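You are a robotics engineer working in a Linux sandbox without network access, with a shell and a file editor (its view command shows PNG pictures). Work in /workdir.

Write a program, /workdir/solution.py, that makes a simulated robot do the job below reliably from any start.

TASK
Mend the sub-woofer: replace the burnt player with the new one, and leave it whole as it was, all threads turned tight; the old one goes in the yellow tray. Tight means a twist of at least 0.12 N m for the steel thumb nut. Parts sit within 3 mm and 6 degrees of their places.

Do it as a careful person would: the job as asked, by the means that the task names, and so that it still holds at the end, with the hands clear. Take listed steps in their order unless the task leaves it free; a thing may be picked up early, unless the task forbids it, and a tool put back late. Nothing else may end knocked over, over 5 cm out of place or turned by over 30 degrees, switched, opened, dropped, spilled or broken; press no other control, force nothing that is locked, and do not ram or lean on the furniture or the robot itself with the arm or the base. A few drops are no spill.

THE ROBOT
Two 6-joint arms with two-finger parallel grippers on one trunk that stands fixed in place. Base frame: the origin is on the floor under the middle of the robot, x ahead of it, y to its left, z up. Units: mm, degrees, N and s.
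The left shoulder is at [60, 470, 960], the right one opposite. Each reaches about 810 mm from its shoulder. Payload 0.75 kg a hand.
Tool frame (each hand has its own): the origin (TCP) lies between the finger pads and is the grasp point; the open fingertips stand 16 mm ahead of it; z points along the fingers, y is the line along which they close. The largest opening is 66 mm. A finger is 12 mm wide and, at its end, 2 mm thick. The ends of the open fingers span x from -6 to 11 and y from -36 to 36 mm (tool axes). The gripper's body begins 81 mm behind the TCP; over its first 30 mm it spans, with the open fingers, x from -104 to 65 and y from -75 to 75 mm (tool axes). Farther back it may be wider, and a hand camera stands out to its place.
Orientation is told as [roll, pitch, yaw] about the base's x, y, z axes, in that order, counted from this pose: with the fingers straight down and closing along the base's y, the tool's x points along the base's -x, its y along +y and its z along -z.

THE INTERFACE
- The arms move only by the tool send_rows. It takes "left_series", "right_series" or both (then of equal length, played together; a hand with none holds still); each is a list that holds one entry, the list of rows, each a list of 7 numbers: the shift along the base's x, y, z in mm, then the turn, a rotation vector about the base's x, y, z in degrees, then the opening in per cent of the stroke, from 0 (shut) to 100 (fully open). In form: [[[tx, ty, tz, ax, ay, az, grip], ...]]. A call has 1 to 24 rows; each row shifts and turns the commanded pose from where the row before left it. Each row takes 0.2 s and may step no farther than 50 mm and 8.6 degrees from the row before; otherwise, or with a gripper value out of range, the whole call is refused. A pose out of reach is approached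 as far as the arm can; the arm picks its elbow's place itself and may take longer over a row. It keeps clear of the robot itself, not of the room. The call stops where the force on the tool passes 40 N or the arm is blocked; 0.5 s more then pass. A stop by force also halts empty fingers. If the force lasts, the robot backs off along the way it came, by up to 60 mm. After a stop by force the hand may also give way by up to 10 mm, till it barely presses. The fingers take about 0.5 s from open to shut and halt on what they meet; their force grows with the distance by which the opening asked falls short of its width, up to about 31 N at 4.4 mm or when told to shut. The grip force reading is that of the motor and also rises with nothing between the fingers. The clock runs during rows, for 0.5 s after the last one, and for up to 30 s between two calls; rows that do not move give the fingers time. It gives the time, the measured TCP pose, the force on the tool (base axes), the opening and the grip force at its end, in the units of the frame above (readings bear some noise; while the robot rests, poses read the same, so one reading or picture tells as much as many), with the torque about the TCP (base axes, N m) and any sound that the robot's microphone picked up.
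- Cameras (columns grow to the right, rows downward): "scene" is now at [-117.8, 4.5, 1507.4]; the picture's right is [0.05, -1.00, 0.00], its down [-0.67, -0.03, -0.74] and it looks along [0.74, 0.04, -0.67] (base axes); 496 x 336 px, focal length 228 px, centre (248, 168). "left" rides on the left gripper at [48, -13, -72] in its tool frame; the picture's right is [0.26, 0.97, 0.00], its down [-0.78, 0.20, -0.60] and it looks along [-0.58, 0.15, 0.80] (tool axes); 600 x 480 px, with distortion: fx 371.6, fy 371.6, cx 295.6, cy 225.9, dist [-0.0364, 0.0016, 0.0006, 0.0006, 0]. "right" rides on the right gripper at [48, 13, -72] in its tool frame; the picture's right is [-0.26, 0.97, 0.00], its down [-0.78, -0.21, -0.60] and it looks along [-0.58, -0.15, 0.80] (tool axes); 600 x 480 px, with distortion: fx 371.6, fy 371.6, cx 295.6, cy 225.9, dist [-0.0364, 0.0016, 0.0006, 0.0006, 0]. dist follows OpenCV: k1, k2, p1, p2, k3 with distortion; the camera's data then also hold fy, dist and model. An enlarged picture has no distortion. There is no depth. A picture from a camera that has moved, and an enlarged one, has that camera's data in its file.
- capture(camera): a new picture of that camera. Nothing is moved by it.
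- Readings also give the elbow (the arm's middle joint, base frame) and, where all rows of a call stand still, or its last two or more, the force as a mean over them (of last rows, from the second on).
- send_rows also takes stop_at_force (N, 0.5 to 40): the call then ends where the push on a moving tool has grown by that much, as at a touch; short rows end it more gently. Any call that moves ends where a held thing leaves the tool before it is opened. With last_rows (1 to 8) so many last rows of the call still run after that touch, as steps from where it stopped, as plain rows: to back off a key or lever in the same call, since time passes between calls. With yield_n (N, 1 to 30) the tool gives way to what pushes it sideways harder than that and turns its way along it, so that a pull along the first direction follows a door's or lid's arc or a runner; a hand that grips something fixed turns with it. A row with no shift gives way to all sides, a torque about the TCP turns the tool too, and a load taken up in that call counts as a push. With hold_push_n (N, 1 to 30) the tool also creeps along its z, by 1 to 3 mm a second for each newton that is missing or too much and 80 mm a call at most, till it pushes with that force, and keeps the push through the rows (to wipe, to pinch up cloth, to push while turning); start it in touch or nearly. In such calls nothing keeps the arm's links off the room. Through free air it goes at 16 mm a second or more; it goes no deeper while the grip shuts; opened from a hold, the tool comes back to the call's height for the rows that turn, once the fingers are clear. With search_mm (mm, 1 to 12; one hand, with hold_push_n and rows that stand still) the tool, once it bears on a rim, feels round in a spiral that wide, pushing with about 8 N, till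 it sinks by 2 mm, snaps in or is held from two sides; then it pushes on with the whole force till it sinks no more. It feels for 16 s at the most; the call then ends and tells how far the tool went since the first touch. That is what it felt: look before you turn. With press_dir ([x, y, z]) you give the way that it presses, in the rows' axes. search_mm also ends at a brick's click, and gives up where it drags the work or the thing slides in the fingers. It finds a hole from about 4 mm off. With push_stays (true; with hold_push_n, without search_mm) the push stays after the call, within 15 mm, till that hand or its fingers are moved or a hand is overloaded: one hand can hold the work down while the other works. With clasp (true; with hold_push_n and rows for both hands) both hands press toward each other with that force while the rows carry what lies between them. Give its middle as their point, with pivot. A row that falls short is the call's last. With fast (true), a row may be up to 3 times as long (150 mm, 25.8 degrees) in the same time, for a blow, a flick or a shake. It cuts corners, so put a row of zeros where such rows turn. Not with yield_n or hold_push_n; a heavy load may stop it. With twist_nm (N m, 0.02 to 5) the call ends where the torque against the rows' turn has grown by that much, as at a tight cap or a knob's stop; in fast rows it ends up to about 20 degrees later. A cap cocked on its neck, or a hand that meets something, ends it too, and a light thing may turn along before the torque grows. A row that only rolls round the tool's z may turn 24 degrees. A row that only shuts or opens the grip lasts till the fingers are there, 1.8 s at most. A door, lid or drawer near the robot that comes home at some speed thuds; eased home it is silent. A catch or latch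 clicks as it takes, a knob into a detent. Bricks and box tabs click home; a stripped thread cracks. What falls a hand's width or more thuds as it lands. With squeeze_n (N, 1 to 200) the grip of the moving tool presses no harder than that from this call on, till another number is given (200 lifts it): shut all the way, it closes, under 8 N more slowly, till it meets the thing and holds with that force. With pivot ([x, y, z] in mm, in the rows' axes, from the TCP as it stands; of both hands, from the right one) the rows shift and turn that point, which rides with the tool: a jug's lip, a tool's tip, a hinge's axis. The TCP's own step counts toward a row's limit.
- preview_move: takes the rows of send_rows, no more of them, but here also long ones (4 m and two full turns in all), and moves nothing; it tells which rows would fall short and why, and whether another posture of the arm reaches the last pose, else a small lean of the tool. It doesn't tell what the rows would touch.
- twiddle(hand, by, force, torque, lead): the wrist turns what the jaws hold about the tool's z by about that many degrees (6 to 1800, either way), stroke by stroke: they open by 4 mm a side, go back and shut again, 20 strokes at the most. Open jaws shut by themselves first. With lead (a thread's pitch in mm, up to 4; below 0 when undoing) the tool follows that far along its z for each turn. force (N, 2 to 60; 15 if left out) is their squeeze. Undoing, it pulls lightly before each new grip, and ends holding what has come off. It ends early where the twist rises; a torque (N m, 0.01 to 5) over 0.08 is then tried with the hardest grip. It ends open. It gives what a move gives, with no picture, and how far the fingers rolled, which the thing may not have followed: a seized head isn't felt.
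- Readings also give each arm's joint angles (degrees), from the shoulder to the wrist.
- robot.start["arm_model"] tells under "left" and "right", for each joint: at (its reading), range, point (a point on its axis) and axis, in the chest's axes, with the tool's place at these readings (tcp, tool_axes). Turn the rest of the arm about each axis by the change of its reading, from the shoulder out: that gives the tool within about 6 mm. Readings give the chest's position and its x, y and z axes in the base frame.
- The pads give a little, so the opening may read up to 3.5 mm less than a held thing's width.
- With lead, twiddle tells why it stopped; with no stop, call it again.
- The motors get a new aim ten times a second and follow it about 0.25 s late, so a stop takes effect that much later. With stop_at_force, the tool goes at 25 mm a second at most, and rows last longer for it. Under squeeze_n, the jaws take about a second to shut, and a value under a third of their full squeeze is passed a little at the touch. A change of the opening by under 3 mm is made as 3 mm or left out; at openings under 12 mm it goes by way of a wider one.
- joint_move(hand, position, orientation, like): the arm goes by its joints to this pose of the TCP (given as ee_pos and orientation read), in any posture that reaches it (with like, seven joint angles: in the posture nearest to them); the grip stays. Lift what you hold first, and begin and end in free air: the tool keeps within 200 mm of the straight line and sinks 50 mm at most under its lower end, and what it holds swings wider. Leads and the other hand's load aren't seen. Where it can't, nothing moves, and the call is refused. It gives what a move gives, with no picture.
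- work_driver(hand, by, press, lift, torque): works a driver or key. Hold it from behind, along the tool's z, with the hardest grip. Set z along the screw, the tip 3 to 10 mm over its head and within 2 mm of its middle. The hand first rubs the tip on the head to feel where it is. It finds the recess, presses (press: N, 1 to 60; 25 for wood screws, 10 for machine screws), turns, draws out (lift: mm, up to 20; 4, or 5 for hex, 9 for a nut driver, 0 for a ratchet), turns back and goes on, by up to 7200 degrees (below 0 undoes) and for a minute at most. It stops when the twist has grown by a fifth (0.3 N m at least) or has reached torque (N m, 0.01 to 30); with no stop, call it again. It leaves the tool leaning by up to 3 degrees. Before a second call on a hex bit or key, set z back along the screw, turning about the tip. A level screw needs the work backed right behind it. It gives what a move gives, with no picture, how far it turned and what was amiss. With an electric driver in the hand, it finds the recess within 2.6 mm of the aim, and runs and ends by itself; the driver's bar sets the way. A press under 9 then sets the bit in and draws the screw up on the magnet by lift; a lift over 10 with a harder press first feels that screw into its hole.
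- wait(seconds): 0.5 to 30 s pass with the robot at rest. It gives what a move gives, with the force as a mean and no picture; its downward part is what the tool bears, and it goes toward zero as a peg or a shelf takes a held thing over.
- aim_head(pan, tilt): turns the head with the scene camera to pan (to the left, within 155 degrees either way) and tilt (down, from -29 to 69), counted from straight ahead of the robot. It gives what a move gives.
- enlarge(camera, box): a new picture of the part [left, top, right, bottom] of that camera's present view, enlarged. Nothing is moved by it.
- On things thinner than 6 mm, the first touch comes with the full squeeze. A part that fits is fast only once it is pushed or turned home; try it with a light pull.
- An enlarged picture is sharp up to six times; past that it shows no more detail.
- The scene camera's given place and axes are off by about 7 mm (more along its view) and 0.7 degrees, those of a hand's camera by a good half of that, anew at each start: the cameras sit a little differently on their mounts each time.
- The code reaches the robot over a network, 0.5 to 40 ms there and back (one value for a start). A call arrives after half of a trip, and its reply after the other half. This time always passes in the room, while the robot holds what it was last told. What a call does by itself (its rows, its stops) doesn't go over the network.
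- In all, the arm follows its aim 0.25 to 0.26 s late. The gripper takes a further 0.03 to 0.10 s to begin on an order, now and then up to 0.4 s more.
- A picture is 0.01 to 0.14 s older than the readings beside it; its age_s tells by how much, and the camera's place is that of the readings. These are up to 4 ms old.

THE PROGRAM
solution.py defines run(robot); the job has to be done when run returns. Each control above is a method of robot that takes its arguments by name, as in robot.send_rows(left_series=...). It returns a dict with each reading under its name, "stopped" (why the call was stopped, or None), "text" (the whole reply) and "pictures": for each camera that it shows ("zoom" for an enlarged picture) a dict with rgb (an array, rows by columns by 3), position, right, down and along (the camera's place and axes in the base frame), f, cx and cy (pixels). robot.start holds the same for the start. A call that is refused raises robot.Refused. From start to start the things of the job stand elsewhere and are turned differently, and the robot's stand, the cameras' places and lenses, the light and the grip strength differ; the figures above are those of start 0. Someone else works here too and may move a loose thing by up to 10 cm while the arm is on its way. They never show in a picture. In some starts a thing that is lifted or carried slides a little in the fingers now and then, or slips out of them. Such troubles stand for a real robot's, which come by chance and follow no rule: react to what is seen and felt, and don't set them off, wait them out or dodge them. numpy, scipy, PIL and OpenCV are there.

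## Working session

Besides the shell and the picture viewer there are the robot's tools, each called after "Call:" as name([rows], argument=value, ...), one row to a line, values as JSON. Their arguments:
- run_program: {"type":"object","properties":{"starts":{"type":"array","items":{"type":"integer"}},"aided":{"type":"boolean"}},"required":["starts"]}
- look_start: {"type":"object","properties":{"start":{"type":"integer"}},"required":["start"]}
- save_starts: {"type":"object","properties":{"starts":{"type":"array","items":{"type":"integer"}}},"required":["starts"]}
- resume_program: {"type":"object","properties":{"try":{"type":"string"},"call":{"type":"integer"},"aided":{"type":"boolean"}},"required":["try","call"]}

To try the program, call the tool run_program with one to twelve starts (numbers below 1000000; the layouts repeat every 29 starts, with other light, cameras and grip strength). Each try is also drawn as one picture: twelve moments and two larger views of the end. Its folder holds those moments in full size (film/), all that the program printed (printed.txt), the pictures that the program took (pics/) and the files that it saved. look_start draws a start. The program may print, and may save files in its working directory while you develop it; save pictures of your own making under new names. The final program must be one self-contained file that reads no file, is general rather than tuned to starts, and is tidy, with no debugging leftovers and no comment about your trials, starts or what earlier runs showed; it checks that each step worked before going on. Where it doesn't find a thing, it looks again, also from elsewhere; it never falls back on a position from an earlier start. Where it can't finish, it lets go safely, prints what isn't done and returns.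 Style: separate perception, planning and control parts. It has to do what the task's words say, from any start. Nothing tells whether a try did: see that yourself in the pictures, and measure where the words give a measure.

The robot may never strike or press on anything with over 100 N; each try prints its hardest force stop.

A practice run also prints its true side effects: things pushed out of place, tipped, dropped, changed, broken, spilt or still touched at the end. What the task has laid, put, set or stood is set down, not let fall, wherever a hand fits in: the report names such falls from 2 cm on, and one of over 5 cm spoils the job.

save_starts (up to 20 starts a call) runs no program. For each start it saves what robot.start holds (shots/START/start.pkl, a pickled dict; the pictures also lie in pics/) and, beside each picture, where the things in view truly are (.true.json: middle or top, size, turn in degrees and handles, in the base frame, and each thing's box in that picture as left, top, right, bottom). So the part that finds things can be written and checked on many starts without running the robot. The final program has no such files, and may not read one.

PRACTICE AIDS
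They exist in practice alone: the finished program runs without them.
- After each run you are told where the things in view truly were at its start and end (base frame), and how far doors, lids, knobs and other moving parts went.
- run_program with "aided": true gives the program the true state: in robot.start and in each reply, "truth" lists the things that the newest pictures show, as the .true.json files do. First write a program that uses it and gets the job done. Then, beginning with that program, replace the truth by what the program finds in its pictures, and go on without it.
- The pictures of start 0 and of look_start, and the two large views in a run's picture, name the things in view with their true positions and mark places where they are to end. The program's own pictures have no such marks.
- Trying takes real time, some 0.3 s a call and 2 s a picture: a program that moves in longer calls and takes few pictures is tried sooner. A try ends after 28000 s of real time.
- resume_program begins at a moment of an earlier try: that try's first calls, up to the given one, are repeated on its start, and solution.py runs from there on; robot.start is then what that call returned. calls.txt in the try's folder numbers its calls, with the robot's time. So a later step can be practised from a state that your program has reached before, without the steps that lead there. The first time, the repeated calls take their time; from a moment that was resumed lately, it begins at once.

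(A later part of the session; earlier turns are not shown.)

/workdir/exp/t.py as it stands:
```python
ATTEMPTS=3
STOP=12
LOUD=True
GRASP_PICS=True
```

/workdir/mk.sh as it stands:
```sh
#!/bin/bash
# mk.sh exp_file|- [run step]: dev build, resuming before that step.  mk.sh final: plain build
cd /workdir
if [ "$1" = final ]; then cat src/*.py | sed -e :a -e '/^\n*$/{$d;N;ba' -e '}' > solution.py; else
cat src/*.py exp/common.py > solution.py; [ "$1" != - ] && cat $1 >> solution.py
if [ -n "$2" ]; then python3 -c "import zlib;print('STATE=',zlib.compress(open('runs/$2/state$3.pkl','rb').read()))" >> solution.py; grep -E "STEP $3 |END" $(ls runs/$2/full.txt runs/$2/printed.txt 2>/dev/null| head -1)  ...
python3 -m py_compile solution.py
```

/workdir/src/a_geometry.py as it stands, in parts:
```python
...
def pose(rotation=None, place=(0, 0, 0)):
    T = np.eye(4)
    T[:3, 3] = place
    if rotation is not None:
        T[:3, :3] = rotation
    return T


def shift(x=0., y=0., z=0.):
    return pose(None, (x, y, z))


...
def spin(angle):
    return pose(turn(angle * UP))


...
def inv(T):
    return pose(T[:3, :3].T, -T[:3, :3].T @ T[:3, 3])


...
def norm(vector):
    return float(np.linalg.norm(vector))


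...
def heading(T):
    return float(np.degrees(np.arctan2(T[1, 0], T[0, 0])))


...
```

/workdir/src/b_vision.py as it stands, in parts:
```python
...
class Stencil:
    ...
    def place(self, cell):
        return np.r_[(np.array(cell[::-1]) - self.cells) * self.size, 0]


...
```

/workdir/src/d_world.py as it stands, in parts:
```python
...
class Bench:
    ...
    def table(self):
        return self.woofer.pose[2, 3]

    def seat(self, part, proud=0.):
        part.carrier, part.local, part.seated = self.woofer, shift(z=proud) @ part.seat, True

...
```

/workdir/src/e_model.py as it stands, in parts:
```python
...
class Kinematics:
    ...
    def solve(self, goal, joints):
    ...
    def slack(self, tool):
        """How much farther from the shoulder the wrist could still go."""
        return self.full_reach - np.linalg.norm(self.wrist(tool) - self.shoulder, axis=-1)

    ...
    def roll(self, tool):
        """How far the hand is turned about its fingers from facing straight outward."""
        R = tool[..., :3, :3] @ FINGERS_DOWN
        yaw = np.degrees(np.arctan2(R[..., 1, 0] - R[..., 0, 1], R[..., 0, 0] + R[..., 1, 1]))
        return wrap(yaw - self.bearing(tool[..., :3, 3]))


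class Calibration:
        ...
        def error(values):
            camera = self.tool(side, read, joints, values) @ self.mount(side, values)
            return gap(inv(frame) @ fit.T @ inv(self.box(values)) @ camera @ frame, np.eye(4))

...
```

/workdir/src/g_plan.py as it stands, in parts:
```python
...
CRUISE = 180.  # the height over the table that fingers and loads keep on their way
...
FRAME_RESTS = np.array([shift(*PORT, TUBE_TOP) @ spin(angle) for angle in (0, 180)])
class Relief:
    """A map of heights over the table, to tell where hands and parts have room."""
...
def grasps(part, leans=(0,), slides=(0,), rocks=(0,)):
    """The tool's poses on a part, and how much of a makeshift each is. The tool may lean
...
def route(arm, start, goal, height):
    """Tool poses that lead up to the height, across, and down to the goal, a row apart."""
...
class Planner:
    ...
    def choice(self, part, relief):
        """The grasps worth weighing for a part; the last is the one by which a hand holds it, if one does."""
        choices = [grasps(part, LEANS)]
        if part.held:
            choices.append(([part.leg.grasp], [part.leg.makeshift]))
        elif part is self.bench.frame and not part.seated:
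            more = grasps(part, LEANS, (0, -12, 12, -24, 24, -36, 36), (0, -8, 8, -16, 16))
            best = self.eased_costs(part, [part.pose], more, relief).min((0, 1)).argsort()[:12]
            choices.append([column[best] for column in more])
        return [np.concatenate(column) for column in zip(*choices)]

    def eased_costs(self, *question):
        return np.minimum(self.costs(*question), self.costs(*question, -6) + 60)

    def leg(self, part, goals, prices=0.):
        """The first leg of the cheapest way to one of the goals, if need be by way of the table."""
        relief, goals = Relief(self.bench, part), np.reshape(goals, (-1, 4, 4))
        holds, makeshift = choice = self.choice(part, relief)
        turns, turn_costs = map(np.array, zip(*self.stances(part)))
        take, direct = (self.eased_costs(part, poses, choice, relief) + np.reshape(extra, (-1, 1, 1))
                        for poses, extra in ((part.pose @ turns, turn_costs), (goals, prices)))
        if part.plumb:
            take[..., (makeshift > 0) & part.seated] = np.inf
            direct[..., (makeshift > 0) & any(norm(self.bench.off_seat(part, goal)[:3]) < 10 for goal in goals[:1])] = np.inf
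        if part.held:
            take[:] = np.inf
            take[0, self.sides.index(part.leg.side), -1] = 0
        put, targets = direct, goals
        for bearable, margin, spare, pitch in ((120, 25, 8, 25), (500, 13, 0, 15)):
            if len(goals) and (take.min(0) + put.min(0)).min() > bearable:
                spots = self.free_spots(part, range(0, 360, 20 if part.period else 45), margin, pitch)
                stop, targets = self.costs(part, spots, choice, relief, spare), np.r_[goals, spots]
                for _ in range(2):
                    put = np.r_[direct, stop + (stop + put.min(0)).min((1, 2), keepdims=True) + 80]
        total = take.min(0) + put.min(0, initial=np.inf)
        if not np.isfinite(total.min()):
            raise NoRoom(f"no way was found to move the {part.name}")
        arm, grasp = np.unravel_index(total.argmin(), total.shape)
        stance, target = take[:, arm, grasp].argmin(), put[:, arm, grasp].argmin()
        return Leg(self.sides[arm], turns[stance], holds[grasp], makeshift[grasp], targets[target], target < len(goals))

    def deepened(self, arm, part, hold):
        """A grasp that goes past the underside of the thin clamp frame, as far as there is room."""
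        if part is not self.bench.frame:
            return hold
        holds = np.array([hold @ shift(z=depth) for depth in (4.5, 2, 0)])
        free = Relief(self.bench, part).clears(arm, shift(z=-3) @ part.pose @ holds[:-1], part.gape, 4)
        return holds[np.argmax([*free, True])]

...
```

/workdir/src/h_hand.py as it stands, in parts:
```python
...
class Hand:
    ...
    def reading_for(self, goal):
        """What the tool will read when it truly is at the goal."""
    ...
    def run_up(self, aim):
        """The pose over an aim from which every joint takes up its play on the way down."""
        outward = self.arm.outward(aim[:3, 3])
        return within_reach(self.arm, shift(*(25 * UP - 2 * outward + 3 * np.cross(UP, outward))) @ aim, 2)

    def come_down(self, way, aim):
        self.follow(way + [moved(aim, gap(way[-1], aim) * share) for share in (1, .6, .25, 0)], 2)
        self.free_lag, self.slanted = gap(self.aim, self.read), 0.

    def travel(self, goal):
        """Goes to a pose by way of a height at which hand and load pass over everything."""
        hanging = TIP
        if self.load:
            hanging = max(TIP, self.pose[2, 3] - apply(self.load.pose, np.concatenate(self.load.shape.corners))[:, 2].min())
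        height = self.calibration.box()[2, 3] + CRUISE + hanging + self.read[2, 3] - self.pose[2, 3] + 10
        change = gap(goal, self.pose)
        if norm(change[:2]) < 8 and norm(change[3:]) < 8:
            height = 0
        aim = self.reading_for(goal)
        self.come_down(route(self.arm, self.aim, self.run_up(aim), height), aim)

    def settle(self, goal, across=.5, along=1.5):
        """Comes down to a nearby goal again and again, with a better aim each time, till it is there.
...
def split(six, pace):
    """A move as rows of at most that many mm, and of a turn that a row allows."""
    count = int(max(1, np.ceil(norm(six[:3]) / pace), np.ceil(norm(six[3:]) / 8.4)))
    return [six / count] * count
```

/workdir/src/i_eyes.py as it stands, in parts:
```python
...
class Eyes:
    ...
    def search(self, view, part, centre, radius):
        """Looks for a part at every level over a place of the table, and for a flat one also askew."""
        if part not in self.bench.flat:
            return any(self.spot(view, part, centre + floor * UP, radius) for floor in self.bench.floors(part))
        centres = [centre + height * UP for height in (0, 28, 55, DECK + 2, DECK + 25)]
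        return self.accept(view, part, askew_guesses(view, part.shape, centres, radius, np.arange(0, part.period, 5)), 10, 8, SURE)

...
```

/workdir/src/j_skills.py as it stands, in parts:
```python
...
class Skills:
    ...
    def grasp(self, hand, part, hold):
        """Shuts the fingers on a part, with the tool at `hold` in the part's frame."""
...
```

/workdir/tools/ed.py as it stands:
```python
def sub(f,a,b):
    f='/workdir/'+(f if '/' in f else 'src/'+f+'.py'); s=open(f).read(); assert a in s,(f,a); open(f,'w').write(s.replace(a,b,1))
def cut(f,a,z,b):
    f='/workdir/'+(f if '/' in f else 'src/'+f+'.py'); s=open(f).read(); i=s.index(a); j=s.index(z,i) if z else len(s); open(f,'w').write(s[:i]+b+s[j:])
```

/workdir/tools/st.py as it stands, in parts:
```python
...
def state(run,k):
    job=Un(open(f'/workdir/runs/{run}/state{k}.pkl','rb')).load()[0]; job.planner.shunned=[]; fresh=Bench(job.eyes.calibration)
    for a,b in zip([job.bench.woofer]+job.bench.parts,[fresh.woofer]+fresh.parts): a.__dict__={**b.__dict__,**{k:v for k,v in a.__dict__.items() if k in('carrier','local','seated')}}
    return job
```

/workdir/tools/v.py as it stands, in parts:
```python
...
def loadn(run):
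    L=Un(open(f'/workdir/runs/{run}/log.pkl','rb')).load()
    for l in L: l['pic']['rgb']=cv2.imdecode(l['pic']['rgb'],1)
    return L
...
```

```bash
cd /workdir && sed -n 266,325p src/g_plan.py; cat src/j_skills.py
```

```text
    def working_place(self, wanted):
        """The nearest place for the sub-woofer where the arm with more room reaches every part
        upright and with the slack wanted, and that leaves room for the face panel."""
        bench, box = self.bench, self.bench.woofer.pose
        if self.worker is None:
            spots = self.free_spots(bench.frame, (0, 90), 30) @ grasps(bench.frame)[0][0]
            self.worker = max(self.arms, key=lambda side: np.sum(self.arms[side].slack(spots) > 30))
        tools = np.array([shift(z=part.depth + 15) @ part.seat @ grasps(part)[0][0]
                          for part in (bench.panel, bench.frame, *bench.knobs, *bench.nuts)])
        steps = sorted(grid(np.arange(-200, 201, 5), np.arange(-200, 201, 5)), key=norm)
        places = np.array([shift(*step) @ box for step in steps])
        slack = self.arms[self.worker].slack(places[:, None] @ tools).min(1)
        if slack[0] > max(wanted - 15, LEAST_SLACK + 4):
            places = places[:1]
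        else:
            places = places[np.abs(slack - wanted) < 3]
            places = places[self.slide_is_free(places, 18)]
        for place in places[:25:8]:
            with bench.woofer.supposed_at(place), suppress(NoRoom):
                self.book(bench.panel, cramped=wanted < 2 * LEAST_SLACK)
                self.booked[bench.woofer] = place
                return place
        raise NoRoom("the sub-woofer can't be brought within reach")

    def slide(self, goal):
        """The arm and the grasp on the port's ring by which to slide the sub-woofer to the goal."""
        woofer, choice = self.bench.woofer, grasps(self.bench.woofer, LEANS)
        costs = (self.costs(woofer, [woofer.pose], choice, Relief(self.bench))
                 + self.costs(woofer, [goal], choice, Relief(self.bench, woofer)))[0]
        if not np.isfinite(costs.min()):
            raise Mishap("the sub-woofer is out of reach")
        arm, grasp = np.unravel_index(costs.argmin(), costs.shape)
        return self.sides[arm], choice[0][grasp]

    def steadying(self, arm, part, puller):
        """The pose of shut fingers that best keeps the cabinet from tipping while another tool pulls at a part."""
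        if part is self.bench.panel:
            spots = grid(CRADLE[0] + np.arange(-10, 23, 4), [CRADLE[1]], [PANEL_TOP + 1])
        else:
            spots = grid(np.arange(-90, 21, 10), (-60, -15, 0, 15), [PANEL_TOP])
        edges, distances = np.r_[np.eye(2), -np.eye(2)], np.tile(self.bench.panel.half, 2)
        tipping = FIT_FORCE * (distances + edges @ apply(part.seat, part.hold)[:2]) - CABINET_WEIGHT * distances
        tools, costs = [], []
        for spot in spots:
            place = apply(self.bench.woofer.pose, spot)
            for roll, lean, aside in grid((-45, 0, 45), (50, 56, 62), (-25, 25)):
                R = leaning(arm, place, roll - aside, lean, aside)
                lowest = min(grid((-2.6, 7.2), (-2, 2), [TIP]), key=lambda corner: R[2] @ corner)
                tools.append(pose(R, place - R @ lowest))
                costs.append((tipping / (distances + edges @ spot[:2])).max() + lean / 10)
        tools, other = np.array(tools), cKDTree(apply(puller, np.concatenate(hand_points(part.width))))
        swept = np.concatenate([points - back * UP for points in hand_points(0) for back in (0, 40, 80)])
        room = other.query(spread_out(shift(z=10) @ tools, swept), distance_upper_bound=45)[0].min(1)
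        fine = (room > 22) & (arm.slack(tools) > 25) & (arm.bend(tools) > 20)
        fine &= Relief(self.bench).clears(arm, shift(z=2) @ tools, 0, 10)
        if not fine.any():
            raise Mishap("the other hand can't hold the sub-woofer down")
        return tools[np.where(fine, costs + np.maximum(40 - room, 0), np.inf).argmin()]


# ======================================================================================
# Control: handling the parts
# ======================================================================================

STROKE_TURN = 44.  # what the fingers can turn a nut by without touching the player
TIGHT = .12  # N m


class Skills:
    def __init__(self, bench, hands, eyes, planner):
        self.bench, self.hands, self.eyes, self.planner = bench, hands, eyes, planner

    def call_hand(self, side):
        for hand in self.hands.values():
            if hand.side != side:
                hand.retire()
        return self.hands[side]

    # ---- picking and placing

    def grasp(self, hand, part, hold):
        """Shuts the fingers on a part, with the tool at `hold` in the part's frame."""
        over = max(part.height - part.hold[2], 8)
        hand.grip = 100 * part.gape / Hand.STROKE
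        hand.travel(shift(z=over + 18) @ part.pose @ hold)
        self.eyes.confirm(hand, part)
        goal, across = part.pose @ self.planner.deepened(hand.arm, part, hold), 1.3 if part.period else .8
        if part.gape < part.width + 10:
            hand.settle(shift(z=over + 4) @ goal, across, 3)
            across = 2.2
        hand.settle(goal, across, 1.2)
        hand.set_grip(0)
        if not -2 < hand.opening - part.width < 4:
            hand.set_grip(part.gape)
            raise Lost(part)

    def size_up(self, hand, part, hold):
        """Measures how a part that is still standing sits in the shut fingers."""
        slid = apply(inv(hand.pose) @ part.pose, part.hold) - apply(inv(hold), part.hold)
        part.gripped = self.eyes.check_load(hand, part, shift(slid[0], 0, slid[2]) @ inv(hold), standing=True)

    def lift(self, hand, part, height):
        """Draws the grasped part straight up by a height, and takes it along."""
        if height > 0 and not hand.pull(height, 16, height + 3):
            raise Mishap(f"the {part.name} does not come off")
        if hand.opening < part.width - 4:
            raise Lost(part)
        part.place(hand.pose @ part.gripped, hand)
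        hand.load = part
        hand.rise(15)

    def pick(self, hand, part, hold):
        stance = part.leg.stance
        self.planner.shunned.append(part.pose @ stance @ hold)
        self.grasp(hand, part, stance @ hold)
        part.local = part.local @ stance
        self.size_up(hand, part, hold)
        self.lift(hand, part, part.depth + 1 if part.seated else 5)
        self.planner.shunned.pop()

    def unplug(self, hand, part, hold):
        """Pulls a push fit off. If the cabinet starts to come along, the other hand holds it down."""
        self.grasp(hand, part, hold)
        self.size_up(hand, part, hold)
        start = hand.pose
        if not hand.pull(6, 34):
            with self.held_down(hand, part):
                if not hand.pull(6, 36, 6):
                    raise Mishap(f"the {part.name} does not come off")
                hand.ease()
        self.lift(hand, part, part.depth + 1 + hand.miss(start)[2])

    @contextmanager
    def held_down(self, puller, part):
        helper = next(hand for hand in self.hands.values() if hand is not puller)
        spot = self.planner.steadying(helper.arm, part, puller.pose)
        near, far = shift(z=10) @ spot, shift(z=10) @ spot @ shift(z=-110)
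        helper.grip = 0.
        helper.travel(far)
        try:
            helper.glide(near)
            helper.free_lag = gap(helper.aim, helper.read)
            if abs(helper.sink(spot)) > 5:
                raise Mishap("the sub-woofer's top was not felt")
            helper.bear_down(28)
            yield
        finally:
            helper.ease()
            helper.glide(near)
            helper.glide(far)
            helper.restate_aim()
            helper.grip = 100.
            helper.retire()

    def offer(self, hand, base, target, depth=0., aside=(0, 0)):
        """Lowers the load onto a target that rides on `base`; gives how high over it the load stopped."""
        part = hand.load
        relative = inv(base.pose) @ target if base else None
        hand.travel(shift(z=depth + 22) @ target @ inv(part.local))
        part.local = self.eyes.check_load(hand, part, part.gripped)
        if base:
            if part is not self.bench.panel and base is not self.bench.tray:
                self.eyes.confirm(hand, base)
            target = base.pose @ relative
        goal = target @ inv(part.local) @ shift(*aside)
        hand.settle(shift(z=depth + 5) @ goal, .4 if depth and base is self.bench.woofer else 1.5, 2)
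        return hand.sink(goal, steer_above=depth - 2)

    def mate(self, part, places, depth, play):
        """Lowers a part onto its mates till it is within `play` of one of its places; gives the hand."""
        woofer = self.bench.woofer
        hand, target = self.bring(part, lambda: woofer.pose @ np.array(places), loosen=self.unplug)
        place = inv(woofer.pose) @ target
        for aside in ((0, 0), (0, 0), (1.5, 0), (-1.5, 0), (0, 1.2), (0, -1.2))[:4 if part.period else 6]:
            if self.offer(hand, woofer, woofer.pose @ place, depth, aside) < play:
                return hand
            hand.rise(depth + 5)
        self.put_aside(part)
        raise Mishap(f"the {part.name} does not go into its place")

    def push_home(self, hand, part, spot):
        """Presses on a spot of a part with the shut fingertips; tells whether it is home."""
        tools = part.pose @ grasps(part)[0]
        goal = pose(tools[np.abs(hand.arm.roll(tools)).argmin(), :3, :3], apply(part.pose, spot)) @ shift(-2, 0, -TIP)
        hand.grip = 0.
        hand.travel(shift(z=20) @ goal)
        hand.settle(shift(z=6) @ goal, 1.5, 2)
        hand.sink(goal)
        home = hand.press(33) or hand.miss(goal)[2] > -1
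        hand.rise(25)
        return home

    def let_go(self, hand, part):
        hand.set_grip(part.gape)
        hand.rise(max(part.height - part.hold[2], 8) + 20)

    def release(self, hand, carrier):
        part = hand.load
        hand.ease(0)
        part.place(level(part.pose), carrier)
        hand.load = None
        self.let_go(hand, part)
        if tilt(hand.pose) < 165:
            self.eyes.look_at(hand, apply(part.pose, part.height * UP), 160)

    def bring(self, part, goals, prices=0., loosen=None):
        """Gets a part into a hand that can put it at one of the goals(); gives the hand and that goal."""
        for _ in range(4):
            leg = self.planner.leg(part, goals(), prices)
            hand = self.call_hand(leg.side)
            if part.carrier is None:
                self.eyes.locate(hand, part)
                leg = self.planner.leg(part, goals(), prices)
                hand = self.call_hand(leg.side)
            if not part.held:
                part.leg = leg
                (loosen if part.seated and loosen else self.pick)(hand, part, leg.grasp)
                leg = self.planner.leg(part, goals(), prices)
            if leg.last:
                return hand, leg.target
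            self.set_down(hand, None, leg.target)
        raise Mishap(f"the {part.name} could not be passed on")

    def set_down(self, hand, base, target):
        part = hand.load
        if abs(self.offer(hand, base, target, base.height if base is self.bench.tray else 0)) > 7.5:
            raise Mishap(f"the place for the {part.name} is not free")
        self.release(hand, base if base is self.bench.woofer else None)
        self.eyes.confirm(hand, part)

    def put_aside(self, part):
        """Sets a held part down on the nearest free place of the table."""
        spots = self.planner.free_spots(part, range(0, 360, 20), 15, 20)
        hand, spot = self.bring(part, lambda: spots, [norm(gap(spot, part.pose)[:2]) / 10 for spot in spots])
        self.set_down(hand, None, spot)

    # ---- the sub-woofer as a whole

    def slide(self, goal):
        """Slides the closed sub-woofer over the table by the ring of its port."""
        woofer = self.bench.woofer
        side, hold = self.planner.slide(goal)
        hand = self.call_hand(side)
        self.grasp(hand, woofer, hold)
        hold = inv(woofer.pose) @ hand.pose
        try:
            hand.ease()
            hand.drag(goal @ hold)
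            hand.ease()
        finally:
            self.eyes.calibration.move_box(hand.pose @ inv(hold))
        hand.set_grip(woofer.gape)
        hand.rise(35)
        self.eyes.inspect(hand)

    # ---- threads

    @staticmethod
    def on_stud(nut, angle, hold):
        """The tool's pose on a nut that is turned by an angle. The fingertips stay low as the nut rises."""
        return shift(z=-1 - .6 * nut.proud) @ nut.pose @ spin(angle) @ hold

    def spin_nut(self, hand, nut, hold, turns):
        """Turns a nut on its stud, below zero downward; stops early where it gets tight."""
        angle = np.sign(turns) * STROKE_TURN
        for count in range(round(180 * turns / angle)):
            hand.stroke(angle, self.on_stud(nut, angle / 2, hold), 2)
            self.bench.seat(nut, np.clip(nut.proud + THREAD_PITCH * angle / 180, 0, THREAD_LENGTH))
            if hand.opening < nut.width - 4:
                self.grasp(hand, nut, spin(angle / 2) @ hold)
                hand.ease()
            if count % 3 == 2:
                self.eyes.sight(hand)
            if angle < 0 and hand.twist > TIGHT and hand.wind(0, TIGHT) > TIGHT:
                return self.bench.seat(nut)

    def unscrew(self, hand, nut, hold):
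        """Turns a nut till it comes off its stud, and lifts it."""
        self.grasp(hand, nut, spin(STROKE_TURN / 2) @ hold)
        hand.ease()
        self.spin_nut(hand, nut, hold, max((THREAD_LENGTH - nut.proud) / THREAD_PITCH, .25))
        for _ in range(10):
            start = hand.pose
            if hand.pull(3, 9):
                nut.local = shift(z=-hand.miss(start)[2]) @ nut.local @ spin(STROKE_TURN / 2)
                self.size_up(hand, nut, hold)
                return self.lift(hand, nut, nut.depth + 1)
            self.spin_nut(hand, nut, hold, .5)
        raise Mishap(f"the {nut.name} does not come off")

    def start_nut(self, nut):
        """Sets a nut on its stud and turns it till the thread holds; gives the hand and its grasp."""
        places = [shift(z=THREAD_LENGTH) @ nut.seat @ spin(angle - STROKE_TURN / 2) for angle in (0, 180)]
        hand = self.mate(nut, places, nut.depth - THREAD_LENGTH, 2.5)
        hand.load = None
        self.bench.seat(nut, THREAD_LENGTH)
        hold = min(grasps(nut)[0], key=lambda hold: norm(gap(nut.pose @ hold, hand.pose)))
        for _ in range(3):
            hand.ease()
            self.spin_nut(hand, nut, hold, -2)
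            start = hand.pose
            if not hand.pull(3, 8):
                return hand, hold
            hand.sink(start)
            self.bench.seat(nut, THREAD_LENGTH)
        raise Mishap(f"the {nut.name} does not catch its thread")

    def tighten(self, hand, nut, hold):
        """Turns a nut down in small steps till it has taken more than the twist asked for in several strokes.
        These are shorter ones, as a tight nut draws the fingers toward the player."""
        firm, step, steps = 0, STROKE_TURN / 5, 5
        for count in range(40):
            hand.stroke(-steps * step, self.on_stud(nut, STROKE_TURN / 2 - steps * step, hold), shares=())
            twist, steps = 0., 4
            for _ in range(steps):
                twist = max(twist, hand.wind(step, 1.1 * TIGHT))
                if firm > 1 and twist > (1.7 if firm == 2 else 1.1) * TIGHT:
                    return
            firm += twist > 1.1 * TIGHT
            if count % 4 == 3:
                self.eyes.sight(hand)
        raise Mishap(f"the {nut.name} does not get tight")
```

```bash
cd /workdir && cat src/k_job.py; cat /tmp/t.py; cat tools/st.py
```

```text
# ======================================================================================
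# The job
# ======================================================================================

ATTEMPTS = 8


class Job:
    def __init__(self, robot):
        arms = {side: Kinematics(robot.start, side) for side in ("left", "right")}
        calibration = Calibration(arms, shift(z=TABLE_GUESS))
        self.bench = Bench(calibration)
        self.hands = {side: Hand(robot, side, calibration) for side in arms}
        self.eyes = Eyes(robot, self.bench, self.hands, calibration)
        self.planner = Planner(self.bench, arms)
        self.skills = Skills(self.bench, self.hands, self.eyes, self.planner)
        self.home = None

    def steps(self):
        bench = self.bench
        first, second = bench.nuts
        return [("find the things", self.survey, ()),
                ("bring the sub-woofer within reach", self.make_room, ()),
                *[(f"pull off {knob.name}", self.park, (knob,)) for knob in bench.knobs],
                ("lift off the face panel", self.park, (bench.panel,)),
                *[(f"undo {nut.name}", self.remove_nut, (nut, rest)) for nut, rest in zip(bench.nuts, NUT_RESTS)],
                ("lift off the clamp frame", self.remove_frame, ()),
                ("put the burnt player in the tray", self.discard, ()),
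                ("put in the new player", self.insert, (bench.new,)),
                ("put back the clamp frame", self.insert, (bench.frame,)),
                (f"screw on {first.name}", self.screw_on, (first, False)),
                (f"screw on {second.name}", self.screw_on, (second, True)),
                *[(f"tighten {nut.name}", self.screw_on, (nut, True)) for nut in bench.nuts],
                ("press the face panel home", self.push_on, (bench.panel, (12, 0, 32))),
                *[(f"press {knob.name} home", self.push_on, (knob, knob.height * UP)) for knob in bench.knobs],
                ("slide the sub-woofer back", self.slide_back, ())]

    def attempt(self, step, *arguments):
        """Does a step; after a mishap it backs off, looks for what has gone, and tries again."""
        trouble = None
        for _ in range(ATTEMPTS):
            try:
                if trouble:
                    for hand in self.hands.values():
                        hand.withdraw()
                if isinstance(trouble, Lost):
                    self.eyes.find_again(trouble.part)
                return step(*arguments)
            except Mishap as mishap:
                trouble = mishap
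        raise trouble

    def give_up(self):
        """Sets down what is held, and takes the hands clear."""
        for hand in self.hands.values():
            with suppress(Mishap):
                hand.withdraw()
                if hand.load:
                    self.skills.put_aside(hand.load)
            with suppress(Mishap):
                hand.retire()

    # ---- the steps

    def survey(self):
        self.eyes.survey()
        self.home = self.bench.woofer.pose

    def make_room(self):
        woofer = self.bench.woofer
        self.eyes.review(woofer.pose[:3, 3])
        for slack in np.linspace(EASY_SLACK, LEAST_SLACK + 12, 4):
            with suppress(NoRoom):
                place = self.unhindered(lambda: self.planner.working_place(slack))
                return self.skills.slide(place) if norm(gap(place, woofer.pose)) > 5 else None
        raise NoRoom("the sub-woofer can't be brought within reach")

    def unhindered(self, plan):
        """Books places by a plan. If only the new player stands in its way, that is moved aside."""
        new = self.bench.new
        self.planner.booked.clear()
        if new.carrier is not None:
            return plan()
        with suppress(NoRoom):
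            return plan()
        place, new.local = new.local, None
        try:
            result = plan()
        finally:
            new.local = place
        spots = self.planner.free_spots(new, range(0, 360, 30), 20, 20)
        self.lay(new, None, spots, [max(350 - norm(gap(spot, self.bench.woofer.pose)[:2]), 0) / 3 for spot in spots])
        return result

    def lay(self, part, base, places, prices=0., loosen=None):
        hand, target = self.skills.bring(part, lambda: base.pose @ np.array(places) if base else places, prices, loosen)
        self.skills.set_down(hand, base, target)
        return hand

    def park(self, part):
        """Pulls a push fit off and lays it on the table, leaving room for the face panel."""
        def book():
            return [self.planner.book(other) for other in dict.fromkeys((self.bench.panel, part))][-1]

        if not self.bench.on_table(part):
            self.eyes.review(self.unhindered(book)[:3, 3])
            self.lay(part, None, [self.unhindered(book)], loosen=self.skills.unplug)

    def remove_nut(self, nut, rest):
        places = [shift(*rest, DECK) @ spin(angle) for angle in (-90, 90)]
        self.lay(nut, self.bench.woofer, places, loosen=self.skills.unscrew)

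    def remove_frame(self):
        if not self.bench.on_table(self.bench.frame):
            self.lay(self.bench.frame, self.bench.woofer, FRAME_RESTS)

    def discard(self):
        old, tray, angles = self.bench.old, self.bench.tray, grid((0, 180), (0, -15, 15, -30, 30))
        self.eyes.review(tray.pose[:3, 3])
        hand = self.lay(old, tray, [shift(z=TRAY_FLOOR) @ spin(angle) for angle in angles.sum(1)], np.abs(angles[:, 1]))
        self.eyes.locate(hand, tray)
        corners = apply(inv(tray.pose) @ old.pose, np.concatenate(old.shape.corners))
        if (np.abs(corners[:, :2]) > tray.half + 5).any():
            raise Mishap("the burnt player is not in the tray")

    def insert(self, part):
        if not part.seated:
            places = [part.seat @ spin(angle) for angle in range(0, 360, part.period)]
            hand = self.skills.mate(part, places, part.depth, 2)
            self.skills.release(hand, self.bench.woofer)
            self.check_seat(hand, part)

    def push_on(self, part, spot):
        """Presses a push fit home: in the grip, and if that is not enough, with the fingertips on a spot."""
        with suppress(NoRoom):
            self.park(part)  # where an earlier attempt has gone wrong
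        if part is self.bench.panel and not part.held:  # it hides the sub-woofer from the hand that carries it
            self.eyes.inspect(self.skills.call_hand(self.planner.worker))
        hand = self.skills.mate(part, [part.seat], part.depth, 5)
        home = hand.press(26)
        self.skills.release(hand, self.bench.woofer)
        self.check_seat(hand, part)
        if not home and not self.skills.push_home(hand, part, spot):
            raise Mishap(f"the {part.name} does not go home")

    def check_seat(self, hand, part):
        if part is self.bench.panel:
            self.bench.seat(part)
        self.eyes.confirm(hand, part)
        error = self.bench.off_seat(part)
        aside = norm(error[:2]) - abs(error[2]) / 2  # a slanting view mixes up height and place
        if aside > 2.5 or abs(error[2]) > 5 or part.period and abs(wrap(error[5], part.period)) > 5:
            raise Mishap(f"the {part.name} does not sit in its place")
        self.bench.seat(part)

    def screw_on(self, nut, tight):
        skills = self.skills
        if nut.seated:
            leg = self.planner.leg(nut, [nut.pose])
            hand, hold = skills.call_hand(leg.side), leg.grasp
            skills.grasp(hand, nut, spin(-STROKE_TURN / 2) @ hold)
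            hand.ease()
        else:
            hand, hold = skills.start_nut(nut)
        if nut.proud:
            skills.spin_nut(hand, nut, hold, -nut.proud / THREAD_PITCH)
        if tight:
            skills.tighten(hand, nut, hold)
        skills.let_go(hand, nut)

    def slide_back(self):
        if norm(gap(self.home, self.bench.woofer.pose)) > 15:
            self.eyes.review(self.home[:3, 3])
            self.skills.slide(self.home)
        for hand in self.hands.values():
            hand.retire()


def run(robot):
    job = Job(robot)
    steps = job.steps()
    for index, (_, step, arguments) in enumerate(steps):
        try:
            job.attempt(step, *arguments)
        except Exception as trouble:
            job.give_up()
            print(f"Stopped: {trouble}. Not done: {'; '.join(name for name, _, _ in steps[index:])}.")
            return
exec(open('/workdir/tools/st.py').read())
out=[]
for f in sorted(glob.glob('/workdir/runs/05[2-4]_*/state6.pkl')):
    r=f.split('/')[-2]; j=state(r,6); b=j.bench; T=inv(b.woofer.pose)@b.panel.pose
    out.append((int(r[9:])%29,'(%d,%d)%d'%(*T[:2,3],heading(T))))
print(*['%d:%s'%o for o in sorted(out)])
j=state('054_start108',8); b=j.bench; p=b.frame; pl=j.planner
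L=loadn('054_start108'); l=[l for l in L if l['n']==420][0]; T=l['pose']@l['fits'][-1][1]; box=l['pose']@l['fits'][0][1]
p.place(b.woofer.pose@inv(box)@T,b.woofer); print(p.local[:3,3],rotvec(p.local)); rel=Relief(b,p)
for s in (0,-12,12,-24,24,-36,36,-50,50):
    ch=grasps(p,(0,-20,20),(s,)); print(s,*[pl.costs(p,[p.pose],ch,rel,sp)[0,0] for sp in(10,0,-6)])
exec(open('/workdir/tools/v.py').read())
np.set_printoptions(precision=1,suppress=True,linewidth=200)
PX=None
def state(run,k):
    job=Un(open(f'/workdir/runs/{run}/state{k}.pkl','rb')).load()[0]; job.planner.shunned=[]; fresh=Bench(job.eyes.calibration)
    for a,b in zip([job.bench.woofer]+job.bench.parts,[fresh.woofer]+fresh.parts): a.__dict__={**b.__dict__,**{k:v for k,v in a.__dict__.items() if k in('carrier','local','seated')}}
    return job
```

```bash
cd /workdir && python3 /tmp/t.py; grep -n '\*\*\|END' runs/054_start108/full.txt | cut -c1-200 | head -20; cat src/d_world.py
```

```text
0:(-11,177)0 1:(41,214)90 1:(42,209)90 2:(-19,186)0 2:(-29,185)0 3:(-5,184)0 4:(-14,179)0 6:(-59,219)90 7:(-12,183)0 7:(-8,180)0 8:(-18,179)0 10:(-21,214)90 10:(-22,215)89 11:(0,172)0 12:(16,177)0 13:(14,206)90 14:(8,186)2 15:(-30,185)0 16:(-17,219)89 16:(-36,220)90 17:(-15,183)0 18:(29,217)89 18:(44,212)89 19:(-17,185)0 20:(-29,215)89 21:(28,235)119 21:(35,210)89 22:(24,216)90 23:(-30,186)0 24:(-7,191)0 25:(-2,187)0 25:(28,185)0 26:(-19,218)90 27:(-9,181)0 28:(-28,186)0
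[-32.5   5.9 117.7] [2.6 6.8 8.4]
0 [inf inf inf inf inf inf] [inf inf inf inf inf inf] [ inf  inf  inf 12.7  inf 32.7]
-12 [inf inf inf inf inf inf] [inf inf inf inf inf inf] [inf inf inf inf inf inf]
12 [inf inf inf inf inf inf] [ inf  inf 37.7  inf  inf 45.1] [ inf  inf 37.7 25.  45.  45.1]
-24 [inf inf inf inf inf inf] [inf inf inf inf inf inf] [inf inf inf inf inf inf]
24 [inf inf inf inf inf inf] [inf inf inf inf inf inf] [inf inf inf inf inf inf]
-36 [inf inf inf inf inf inf] [42.6 62.6  inf  inf  inf  inf] [42.6 62.6  inf  inf  inf  inf]
36 [inf inf inf inf inf inf] [inf inf inf inf inf inf] [inf inf inf inf inf inf]
-50 [56.9 76.8  inf  inf  inf  inf] [56.9 76.8 76.9  inf  inf 81.4] [56.9 76.8 76.9 61.4  inf 81.4]
50 [ inf  inf  inf  inf 94.1  inf] [ inf  inf 86.1 64.1 94.1 84.1] [55.   inf 86.1 64.1 94.1 84.1]
42: 245  364   ** MISHAP the face panel is not where it was expected ['come_down', 'follow', 'send']
62: 411  773   ** MISHAP the clamp frame is not where it was expected ['come_down', 'follow', 'send']
67: 422  796   ** MISHAP something is in the way of the left hand ['pick', 'grasp', 'settle']
70: 430  809   ** MISHAP something is in the way of the left hand ['pick', 'grasp', 'settle']
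73: 437  824   ** MISHAP something is in the way of the left hand ['pick', 'grasp', 'settle']
76: 446  842   ** MISHAP something is in the way of the left hand ['pick', 'grasp', 'settle']
# ======================================================================================
# The world as it is believed to be
# ======================================================================================

class Mishap(Exception):
    """A step did not go as expected."""


class NoRoom(Mishap):
    """No place was found for a thing, or no way to get it there."""


class Lost(Mishap):
    """A thing is not where it was believed to be."""

    def __init__(self, part):
        super().__init__(f"the {part.name} is not where it was expected")
        self.part = part


class Part:
    """A loose thing, where it is, and how it is handled.

    It stands on the table or rides on a carrier: the sub-woofer or a hand. `hold` is the place
    of the fingertips on it, `width` the opening read there, `closings` the headings of the hand.
    It meets its mates `depth` above its `seat`, and if it is `plumb`, only an upright hand gets it on and off."""

    def __init__(self, name, shape, seat=(0, 0, 0), hold=(0, 0, 0), width=0., depth=0.,
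                 closings=(0, 180), plumb=True, period=360, clearance=16):
        self.name, self.shape, self.seat = name, shape, shift(*seat)
        self.hold, self.width, self.depth = np.array(hold, float), width, depth
        self.closings, self.plumb = closings, plumb
        self.period = period  # it looks the same after this turn; 0 if it is round
        corners = np.concatenate(shape.corners)
        self.half, self.height = np.abs(corners[:, :2]).max(0), corners[:, 2].max()
        self.gape = min(width + clearance, 66.)
        self.carrier, self.local, self.seated = None, None, False
        self.leg, self.gripped = None, None  # the plan by which it was last taken, and its pose in the tool then

    @property
    def pose(self):
        return self.local if self.carrier is None else self.carrier.pose @ self.local

    @property
    def held(self):
        return self.carrier is not None and not isinstance(self.carrier, Part)

    @property
    def proud(self):
        """How far a seated part still is from being home."""
        return self.local[2, 3] - self.seat[2, 3]

    def place(self, T, carrier=None):
        self.local = T if carrier is None else inv(carrier.pose) @ T
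        self.carrier, self.seated = carrier, False


class Woofer(Part):
    """The cabinet. Its place is part of the calibration, as the arms are gauged against it."""

    def __init__(self, calibration):
        super().__init__("sub-woofer", cabinet_shape(), hold=(*PORT, 143.3), width=57.4,
                         closings=range(0, 360, 10))
        self.calibration = calibration

    @property
    def pose(self):
        return self.calibration.box()

    @contextmanager
    def supposed_at(self, T):
        believed = self.calibration.state.copy()
        self.calibration.state[-4:-2] = T[:2, 3]
        try:
            yield
        finally:
            self.calibration.state = believed


class Bench:
    """All the things of the job."""

    def __init__(self, calibration):
        self.woofer = Woofer(calibration)
        self.knobs = [Part(f"knob {n + 1}", knob_shape(), (*at, 143), (0, 0, 4), 17.1, 11, period=0)
                      for n, at in enumerate(SHAFTS)]
        self.panel = Part("face panel", panel_shape(), (0, 0, DECK), (*PORT, 32.3), 57.4, 15, (90, 270))
        self.nuts = [Part(f"thumb nut {n + 1}", nut_shape(), (*at, 125), (0, 0, 4), 19.4, 11, period=0)
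                     for n, at in enumerate(STUDS)]
        self.frame = Part("clamp frame", frame_shape(), (*CRADLE, 119), (0, 0, .8), 36.8, 24, period=180, clearance=8.5)
        self.old, self.new = (Part(name, player_shape(new), (*CRADLE, DECK), (0, 0, 16), 20.9, 4, plumb=False)
                              for name, new in (("burnt player", False), ("new player", True)))
        self.tray = Part("yellow tray", tray_shape(), period=180)
        self.parts = [*self.knobs, self.panel, *self.nuts, self.frame, self.old]
        for part in self.parts:
            self.seat(part)
        self.parts += [self.new, self.tray]
        self.flat = [self.panel, self.frame]
        self.ground = None  # a map of the table and of what else stands on it

    @property
    def table(self):
        return self.woofer.pose[2, 3]

    def seat(self, part, proud=0.):
        part.carrier, part.local, part.seated = self.woofer, shift(z=proud) @ part.seat, True

    def floors(self, part):
        """The heights over the table at which a part may have come to stand."""
        if part in (self.tray, self.panel) or self.ground is None:
            return [0]
        return [0, PANEL_TOP] if self.panel.seated else [0, DECK, PANEL_TOP - DECK]

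    def footing(self, part):
        """A part's place, at the height of what it stands on."""
        x, y, z = part.pose[:3, 3]
        return np.array([x, y, min(self.table + np.array(self.floors(part)), key=lambda floor: abs(floor - z))])

    def on_table(self, part):
        return part.carrier is None and tilt(part.pose) < 8 and part.pose[2, 3] < self.table + 12

    def off_seat(self, part, T=None):
        """The shift and the turn by which a part, or a pose of it, is out of its seat."""
        return gap(part.pose if T is None else T, self.woofer.pose @ part.seat)

    def assembly(self):
        """The cabinet with the parts that are in their seats, as one shape."""
        shape = Shape(2.).join(self.woofer.shape, (0, 0, 0))
        for part in self.parts:
            if part.seated:
                shape.join(part.shape, part.local[:3, 3])
        return shape

    def resting(self, but=None):
        """The things whose place is known and that no hand holds."""
        return [thing for thing in (self.woofer, *self.parts) if thing is not but and thing.pose is not None
                and (thing.carrier is None or thing.carrier is self.woofer and but is not self.woofer)]
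```

```bash
cd /workdir && cat exp/s.py; grep -h 'seat' runs/05[2-4]_*/full.txt | grep -i 'player\|frame' | cut -c1-110 | awk '{$1="";$2="";print}' | sort | awk 'NR%2==0' | head -50
```

```text
ATTEMPTS=5
@hook(Job,'check_seat')
def _(f,s,h,p):
    g=s.bench.off_seat
    def spy(*a): r=g(*a); say('  seat',p.name,r); return r
    s.bench.off_seat=spy
    try: f(s,h,p)
    finally: del s.bench.off_seat
  ** MISHAP the new player does not sit in its place ['attempt', 'insert', 'check_seat']
  seat clamp frame [ 0.2 0.7 -1.9 0. 0. 0.1]
  seat clamp frame [ 0.8 -0.2 -1.7 0. 0. -0.1]
  seat clamp frame [ 1. -0.1 -1.7 0. 0. 0.2]
  seat clamp frame [ 1.4 0.1 -2.6 0. 0. -0. ]
  seat clamp frame [ 2.5 -0.2 -2.5 0. 0. -0.1]
  seat clamp frame [ 2.7 0.5 -2.4 0. 0. 0.2]
  seat clamp frame [ 3.8 0.3 -3.7 0. 0. -0.1]
  seat clamp frame [-0.1 0. -1.8 0. 0. -0.1]
  seat clamp frame [-0.2 -0.1 -1.4 0. 0. -0.3]
  seat clamp frame [-0.3 -0.1 -1.6 0. 0. -0.2]
  seat clamp frame [-0.3 0. -1.9 0. 0. -0.1]
  seat clamp frame [-0.3 0.4 -1.7 0. 0. -0.1]
  seat clamp frame [-0.4 0.3 -1.8 0. 0. -0.2]
  seat clamp frame [-0.4 1.1 -1.7 0. 0. -0.3]
  seat clamp frame [-0.6 0. -1.8 0. 0. 0.1]
  seat clamp frame [-0.6 0.3 -1.6 0. 0. -0.1]
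  seat clamp frame [-0.7 0.5 -1.6 0. 0. -0.3]
  seat new player [ 0.1 -0.3 -1.2 0. 0. -0.1]
  seat new player [ 0.1 1.3 -1. 0. 0. 0.2]
  seat new player [ 0.6 0.8 -1.9 0. 0. -0.1]
  seat new player [ 0.7 0. 0. 0. 0. -0.2]
  seat new player [ 5.4 -0. 1.9 0. 0. -0.3]
  seat new player [-0.1 -0.4 -0.4 0. 0. -0.3]
  seat new player [-0.2 -0.6 -0.7 0. 0. -0.3]
  seat new player [-0.3 -0.6 -0.5 0. 0. -0.2]
  seat new player [-0.4 0.3 0.1 0. 0. -0.1]
  seat new player [-0.6 -0.2 -0.1 0. 0. -0.1]
  seat new player [-0.6 -0.5 -0.3 0. 0. 0.1]
  seat new player [-0.7 0.4 -0.9 0. 0. -0. ]
  seat new player [-0.8 0.5 0.2 0. 0. 0.2]
  seat new player [-0.9 -0.3 -0.5 0. 0. 0.1]
  seat new player [-0.9 0.4 -0.1 0. 0. 0.4]
  seat new player [-1.2 -0.4 -1. 0. 0. -0.2]
  seat new player [-1.7 -0.3 0.2 0. 0. 0.1]
```

```bash
cd /workdir && python3 - <<'E'
import glob,re,numpy as np
np.set_printoptions(precision=1,suppress=True)
for n in ('knob','face panel'):
    a=[]
    for f in glob.glob('runs/05[1-4]_*/full.txt'):
        for l in open(f):
            m=re.search(r'seat '+n+r'.*\[(.*)\]',l)
            if m: a.append([float(x) for x in m[1].split()])
    a=np.array(a); r=np.hypot(a[:,0],a[:,1]); i=np.argsort(-r)[:5]; print(n,len(a),a[:,2].mean(),a[:,2].max()); print(a[i,:3])
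E
```

```text
knob 135 1.5503703703703704 2.6
[[-1.1 -0.4  1.9]
 [-1.1 -0.3  2. ]
 [-1.  -0.5  1.6]
 [-1.1 -0.2  2.3]
 [-1.  -0.4  2.2]]
face panel 45 0.0 0.0
[[0. 0. 0.]
 [0. 0. 0.]
 [0. 0. 0.]
 [0. 0. 0.]
 [0. 0. 0.]]
```

```bash
cd /workdir && for f in runs/0[45]*/full.txt; do r=$(basename $(dirname $f)); l=$(grep "face panel is not where.*send" $f | awk '{print $1}' | tr '\n' ' '); [ -n "$l" ] && echo $r L$(( ${r#*start} % 29 )) $l $(grep -h END runs/$r/printed.txt | cut -c1-60); done; ls -d runs/04[4-9]* runs/05* | wc -l
```

```text
044_start16 L16 1010
044_start7 L7 1055 1241 sx END
047_start11 L11 283 309 1027 1219 sx END
047_start16 L16 277
048_start0 L0 195
048_start13 L13 293
048_start14 L14 249
048_start17 L17 233
048_start24 L24 241 1033
048_start5 L5 244
048_start6 L6 245
051_start59 L1 1161
054_start108 L21 245
054_start92 L5 270
054_start97 L10 1023 1220 sx END
94
```

```bash
cd /workdir && cp -r src old/src_054 && python3 - <<'E'
exec(open('tools/ed.py').read())
sub('g_plan',"(0, -12, 12, -24, 24, -36, 36), (0, -8, 8, -16, 16))","(0, -12, 12, -24, 24, -36, 36, -50, 50), (0, -8, 8, -16, 16))")
sub('g_plan',"best = self.eased_costs(part, [part.pose], more, relief).min((0, 1)).argsort()[:12]","best = self.taking_costs(part, [part.pose], more, relief).min((0, 1)).argsort()[:12]")
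sub('g_plan','''    def leg(self, part, goals, prices=0.):''','''    def taking_costs(self, part, *question):
        """The loose clamp frame may lie among the parts on the deck; it is best taken where there is room to spare."""
        costs = self.eased_costs(part, *question)
        if part is self.bench.frame and not part.seated:
            costs += 150 * np.isinf(self.costs(part, *question, 10))
        return costs

    def leg(self, part, goals, prices=0.):''')
sub('g_plan','''        take, direct = (self.eased_costs(part, poses, choice, relief) + np.reshape(extra, (-1, 1, 1))
                        for poses, extra in ((part.pose @ turns, turn_costs), (goals, prices)))
''','''        take = self.taking_costs(part, part.pose @ turns, choice, relief) + turn_costs[:, None, None]
        direct = self.eased_costs(part, goals, choice, relief) + np.reshape(prices, (-1, 1, 1))
''')
sub('g_plan','''    def deepened(self, arm, part, hold):''','''    def turning_places(self, part, target):
        """The wide face panel goes straight over the cabinet's edge, and is turned only above the table."""
        box = self.bench.woofer.pose
        near, far = sorted((inv(box) @ T for T in (part.pose, target)), key=lambda T: norm(T[:2, 3]))
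        crosses = part is self.bench.panel and norm(near[:2, 3]) < 30 and abs(heading(far)) > 25
        return [box @ shift(*far[:2, 3], CRUISE)] if crosses else []

    def deepened(self, arm, part, hold):''')
sub('h_hand','''    def travel(self, goal):
        """Goes to a pose by way of a height at which hand and load pass over everything."""''','''    def travel(self, goal, via=()):
        """Goes to a pose by way of others, at a height at which hand and load pass over everything."""''')
sub('h_hand','''        aim = self.reading_for(goal)
        self.come_down(route(self.arm, self.aim, self.run_up(aim), height), aim)
''','''        aim = self.reading_for(goal)
        stops = [self.aim, *[shift(z=height - T[2, 3]) @ T for T in map(self.reading_for, via)], self.run_up(aim)]
        self.come_down([T for here, there in zip(stops, stops[1:]) for T in route(self.arm, here, there, height)], aim)
''')
sub('j_skills','''        hand.travel(shift(z=depth + 22) @ target @ inv(part.local))
''','''        hand.travel(shift(z=depth + 22) @ target @ inv(part.local),
                    [T @ inv(part.local) for T in self.planner.turning_places(part, target)])
''')
sub('k_job',"aside = norm(error[:2]) - abs(error[2]) / 2","aside = norm(error[:2]) + min(error[2], 0) / 2")
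E
./mk.sh exp/s.py; grep -n "def heading" -A4 src/a_geometry.py
cat > /tmp/t2.py <<'E'
exec(open('/workdir/tools/st.py').read())
import time
for f in sorted(glob.glob('/workdir/runs/05[2-4]_*/state11.pkl')):
    r=f.split('/')[-2]; j=state(r,11); b=j.bench; p=b.frame; pl=j.planner
    t=time.process_time(); leg=pl.leg(p,b.woofer.pose@np.array([p.seat,p.seat@spin(180)]))
    c=pl.costs(p,[p.pose],grasps(p),Relief(b,p),10).min()
    print(r[9:],leg.side[0],leg.makeshift,leg.last,round(c,1),'%.1fs'%(time.process_time()-t),end=' | ')
print()
j=state('054_start108',8); b=j.bench; p=b.frame; pl=j.planner
L=loadn('054_start108'); l=[l for l in L if l['n']==420][0]; T=l['pose']@l['fits'][-1][1]; box=l['pose']@l['fits'][0][1]
p.place(b.woofer.pose@inv(box)@T,b.woofer); leg=pl.leg(p,b.woofer.pose@FRAME_RESTS); print(leg.grasp[:3,3],leg.makeshift,leg.last)
E
python3 /tmp/t2.py
```

```text
83:def heading(T):
84-    return float(np.degrees(np.arctan2(T[1, 0], T[0, 0])))
85-
86-
87-def tilt(T):
60 l 0.0 True 7.1 0.1s | 62 l 0.0 True 8.4 0.1s | 65 l 0.0 True 1.6 0.1s | 66 l 0.0 True 1.6 0.1s | 68 l 0.0 True 2.3 0.1s | 73 l 0.0 True 7.3 0.1s | 74 l 0.0 True 4.2 0.1s | 76 l 0.0 True 8.5 0.1s | 77 l 0.0 True 3.1 0.1s | 78 l 0.0 True 4.1 0.1s | 79 l 0.0 True 4.9 0.1s | 80 l 0.0 True 7.3 0.1s | 100 l 0.0 True 12.0 0.1s | 101 l 0.0 True 12.9 0.1s | 111 l 0.0 True 18.9 0.1s | 81 l 0.0 True 8.2 0.1s | 83 l 0.0 True 1.4 0.1s | 84 l 0.0 True 4.6 0.1s | 85 l 0.0 True 2.0 0.1s | 86 l 0.0 True 2.2 0.1s | 88 l 0.0 True 22.5 0.1s | 90 l 0.0 True 1.7 0.1s | 98 l 0.0 True 3.8 0.1s | 99 l 0.0 True 4.8 0.1s | 103 l 0.0 True 2.4 0.1s | 104 l 0.0 True 1.6 0.1s | 105 l 0.0 True 8.9 0.1s | 112 l 0.0 True 6.4 0.1s | 117 l 0.0 True 17.4 0.1s | 87 l 0.0 True 1.7 0.1s | 89 l 0.0 True 10.6 0.1s | 93 l 0.0 True 9.7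 0.1s | 94 l 0.0 True 1.7 0.1s | 97 l 0.0 True 5.5 0.1s | 
[-46.4   0.   17.2] 60.0 True
```

```bash
cd /workdir && cat > /tmp/t3.py <<'E'
exec(open('/workdir/tools/st.py').read())
j=state('054_start97',6); b=j.bench; p=b.panel; pl=j.planner; h=j.hands['left']
target=p.pose.copy(); seat=b.woofer.pose@p.seat
hold=min(grasps(p)[0],key=lambda g:abs(h.arm.roll(seat@g))+abs(h.arm.roll(target@g)))
def show(way,aim):
    for T in way:
        P=inv(b.woofer.pose)@T@inv(hold); print(P[:3,3],round(heading(P)),round(h.arm.slack(T)),end=' | ')
    print('\n')
h.come_down=show
for a,c in((seat,target),(target,seat)):
    h.read=h.reading_for(shift(z=30)@a@hold); 
    for _ in range(5): h.joints=h.arm.solve(h.read,h.joints)
    h.aim=h.read; p.place(shift(z=30)@a,h); h.load=p
    h.travel(shift(z=22)@c@inv(p.local),[T@inv(p.local) for T in pl.turning_places(p,c)])
E
python3 /tmp/t3.py
```

```text
[  3.5  -6.3 154.1] 1 42 | [  3.5  -6.3 171.1] 1 36 | [  3.5  -6.3 188.1] 1 30 | [  3.5  -6.3 188.1] 1 30 | [ -0.2  38.6 188.2] 0 61 | [ -4.   82.9 188.4] 0 89 | [ -7.8 126.8 188.5] -1 116 | [-11.6 170.  188.6] 0 139 | [-15.5 212.7 188.8] 1 160 | [-15.5 212.7 188.8] 1 160 | [-15.5 212.7 188.8] 1 160 | [-20.3 210.2 188.6] 8 166 | [-24.1 207.9 188.5] 15 172 | [-26.9 205.8 188.4] 23 178 | [-28.7 204.  188.3] 30 184 | [-29.6 202.7 188.4] 38 190 | [-29.7 202.1 188.4] 45 196 | [-29.1 202.1 188.5] 52 202 | [-27.7 202.9 188.7] 60 207 | [-25.8 204.5 188.9] 67 213 | [-23.5 207.1 189.1] 75 219 | [-20.8 210.8 189.3] 82 224 | [-17.9 215.4 189.6] 90 230 | [-17.9 215.4 189.6] 90 230 | [-17.9 215.4 171.5] 90 240 | [-17.9 215.4 153.4] 90 250 | [-17.9 215.4 135.3] 90 259 | [-17.9 215.4 117.2] 90 267 | [-17.9 215.4  99.1] 90 274 | [-17.9 215.4  81. ] 90 281 | [-17.9 215.4  62.8] 90 287 | [-17.9 215.4  44.7]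 90 292 | [-17.9 215.4  44.7] 90 292 | 

[-16.9 212.2  45.7] 90 289 | [-16.9 212.2  63.7] 90 285 | [-16.9 212.2  81.7] 90 279 | [-16.9 212.2  99.6] 90 272 | [-16.9 212.2 117.6] 90 265 | [-16.9 212.2 135.6] 90 257 | [-16.9 212.2 153.6] 90 248 | [-16.9 212.2 171.6] 90 238 | [-16.9 212.2 189.6] 90 228 | [-16.9 212.2 189.6] 90 228 | [-19.9 207.8 189.3] 82 223 | [-22.6 204.4 189.1] 75 217 | [-25.  202.  188.9] 67 212 | [-27.  200.6 188.7] 60 206 | [-28.5 200.1 188.6] 52 201 | [-29.2 200.4 188.5] 45 195 | [-29.2 201.3 188.4] 38 189 | [-28.4 202.9 188.4] 30 183 | [-26.6 204.9 188.4] 23 178 | [-23.9 207.3 188.5] 15 172 | [-20.2 209.9 188.7] 8 166 | [-15.5 212.7 188.8] 1 160 | [-15.5 212.7 188.8] 1 160 | [-15.5 212.7 188.8] 1 160 | [-11.5 170.7 188.7] 0 139 | [ -7.5 128.2 188.6] -1 116 | [ -3.6  85.  188.4] 0 90 | [  0.3  41.4 188.3] 0 62 | [  4.2  -2.7 188.2] 1 32 | [  4.2  -2.7 188.2] 1 32 | [  4.2  -2.7 171.2] 1 38 | [  4.2  -2.7 154.1] 1 44 | [  4.2  -2.7 154.1] 1 44 | 
```

```bash
cd /workdir && python3 -m pyflakes src/*.py 2>/dev/null | grep -v undefined | head; python3 -c "import ast;ast.parse(open('solution.py').read())"
```

```text
(no output)
```

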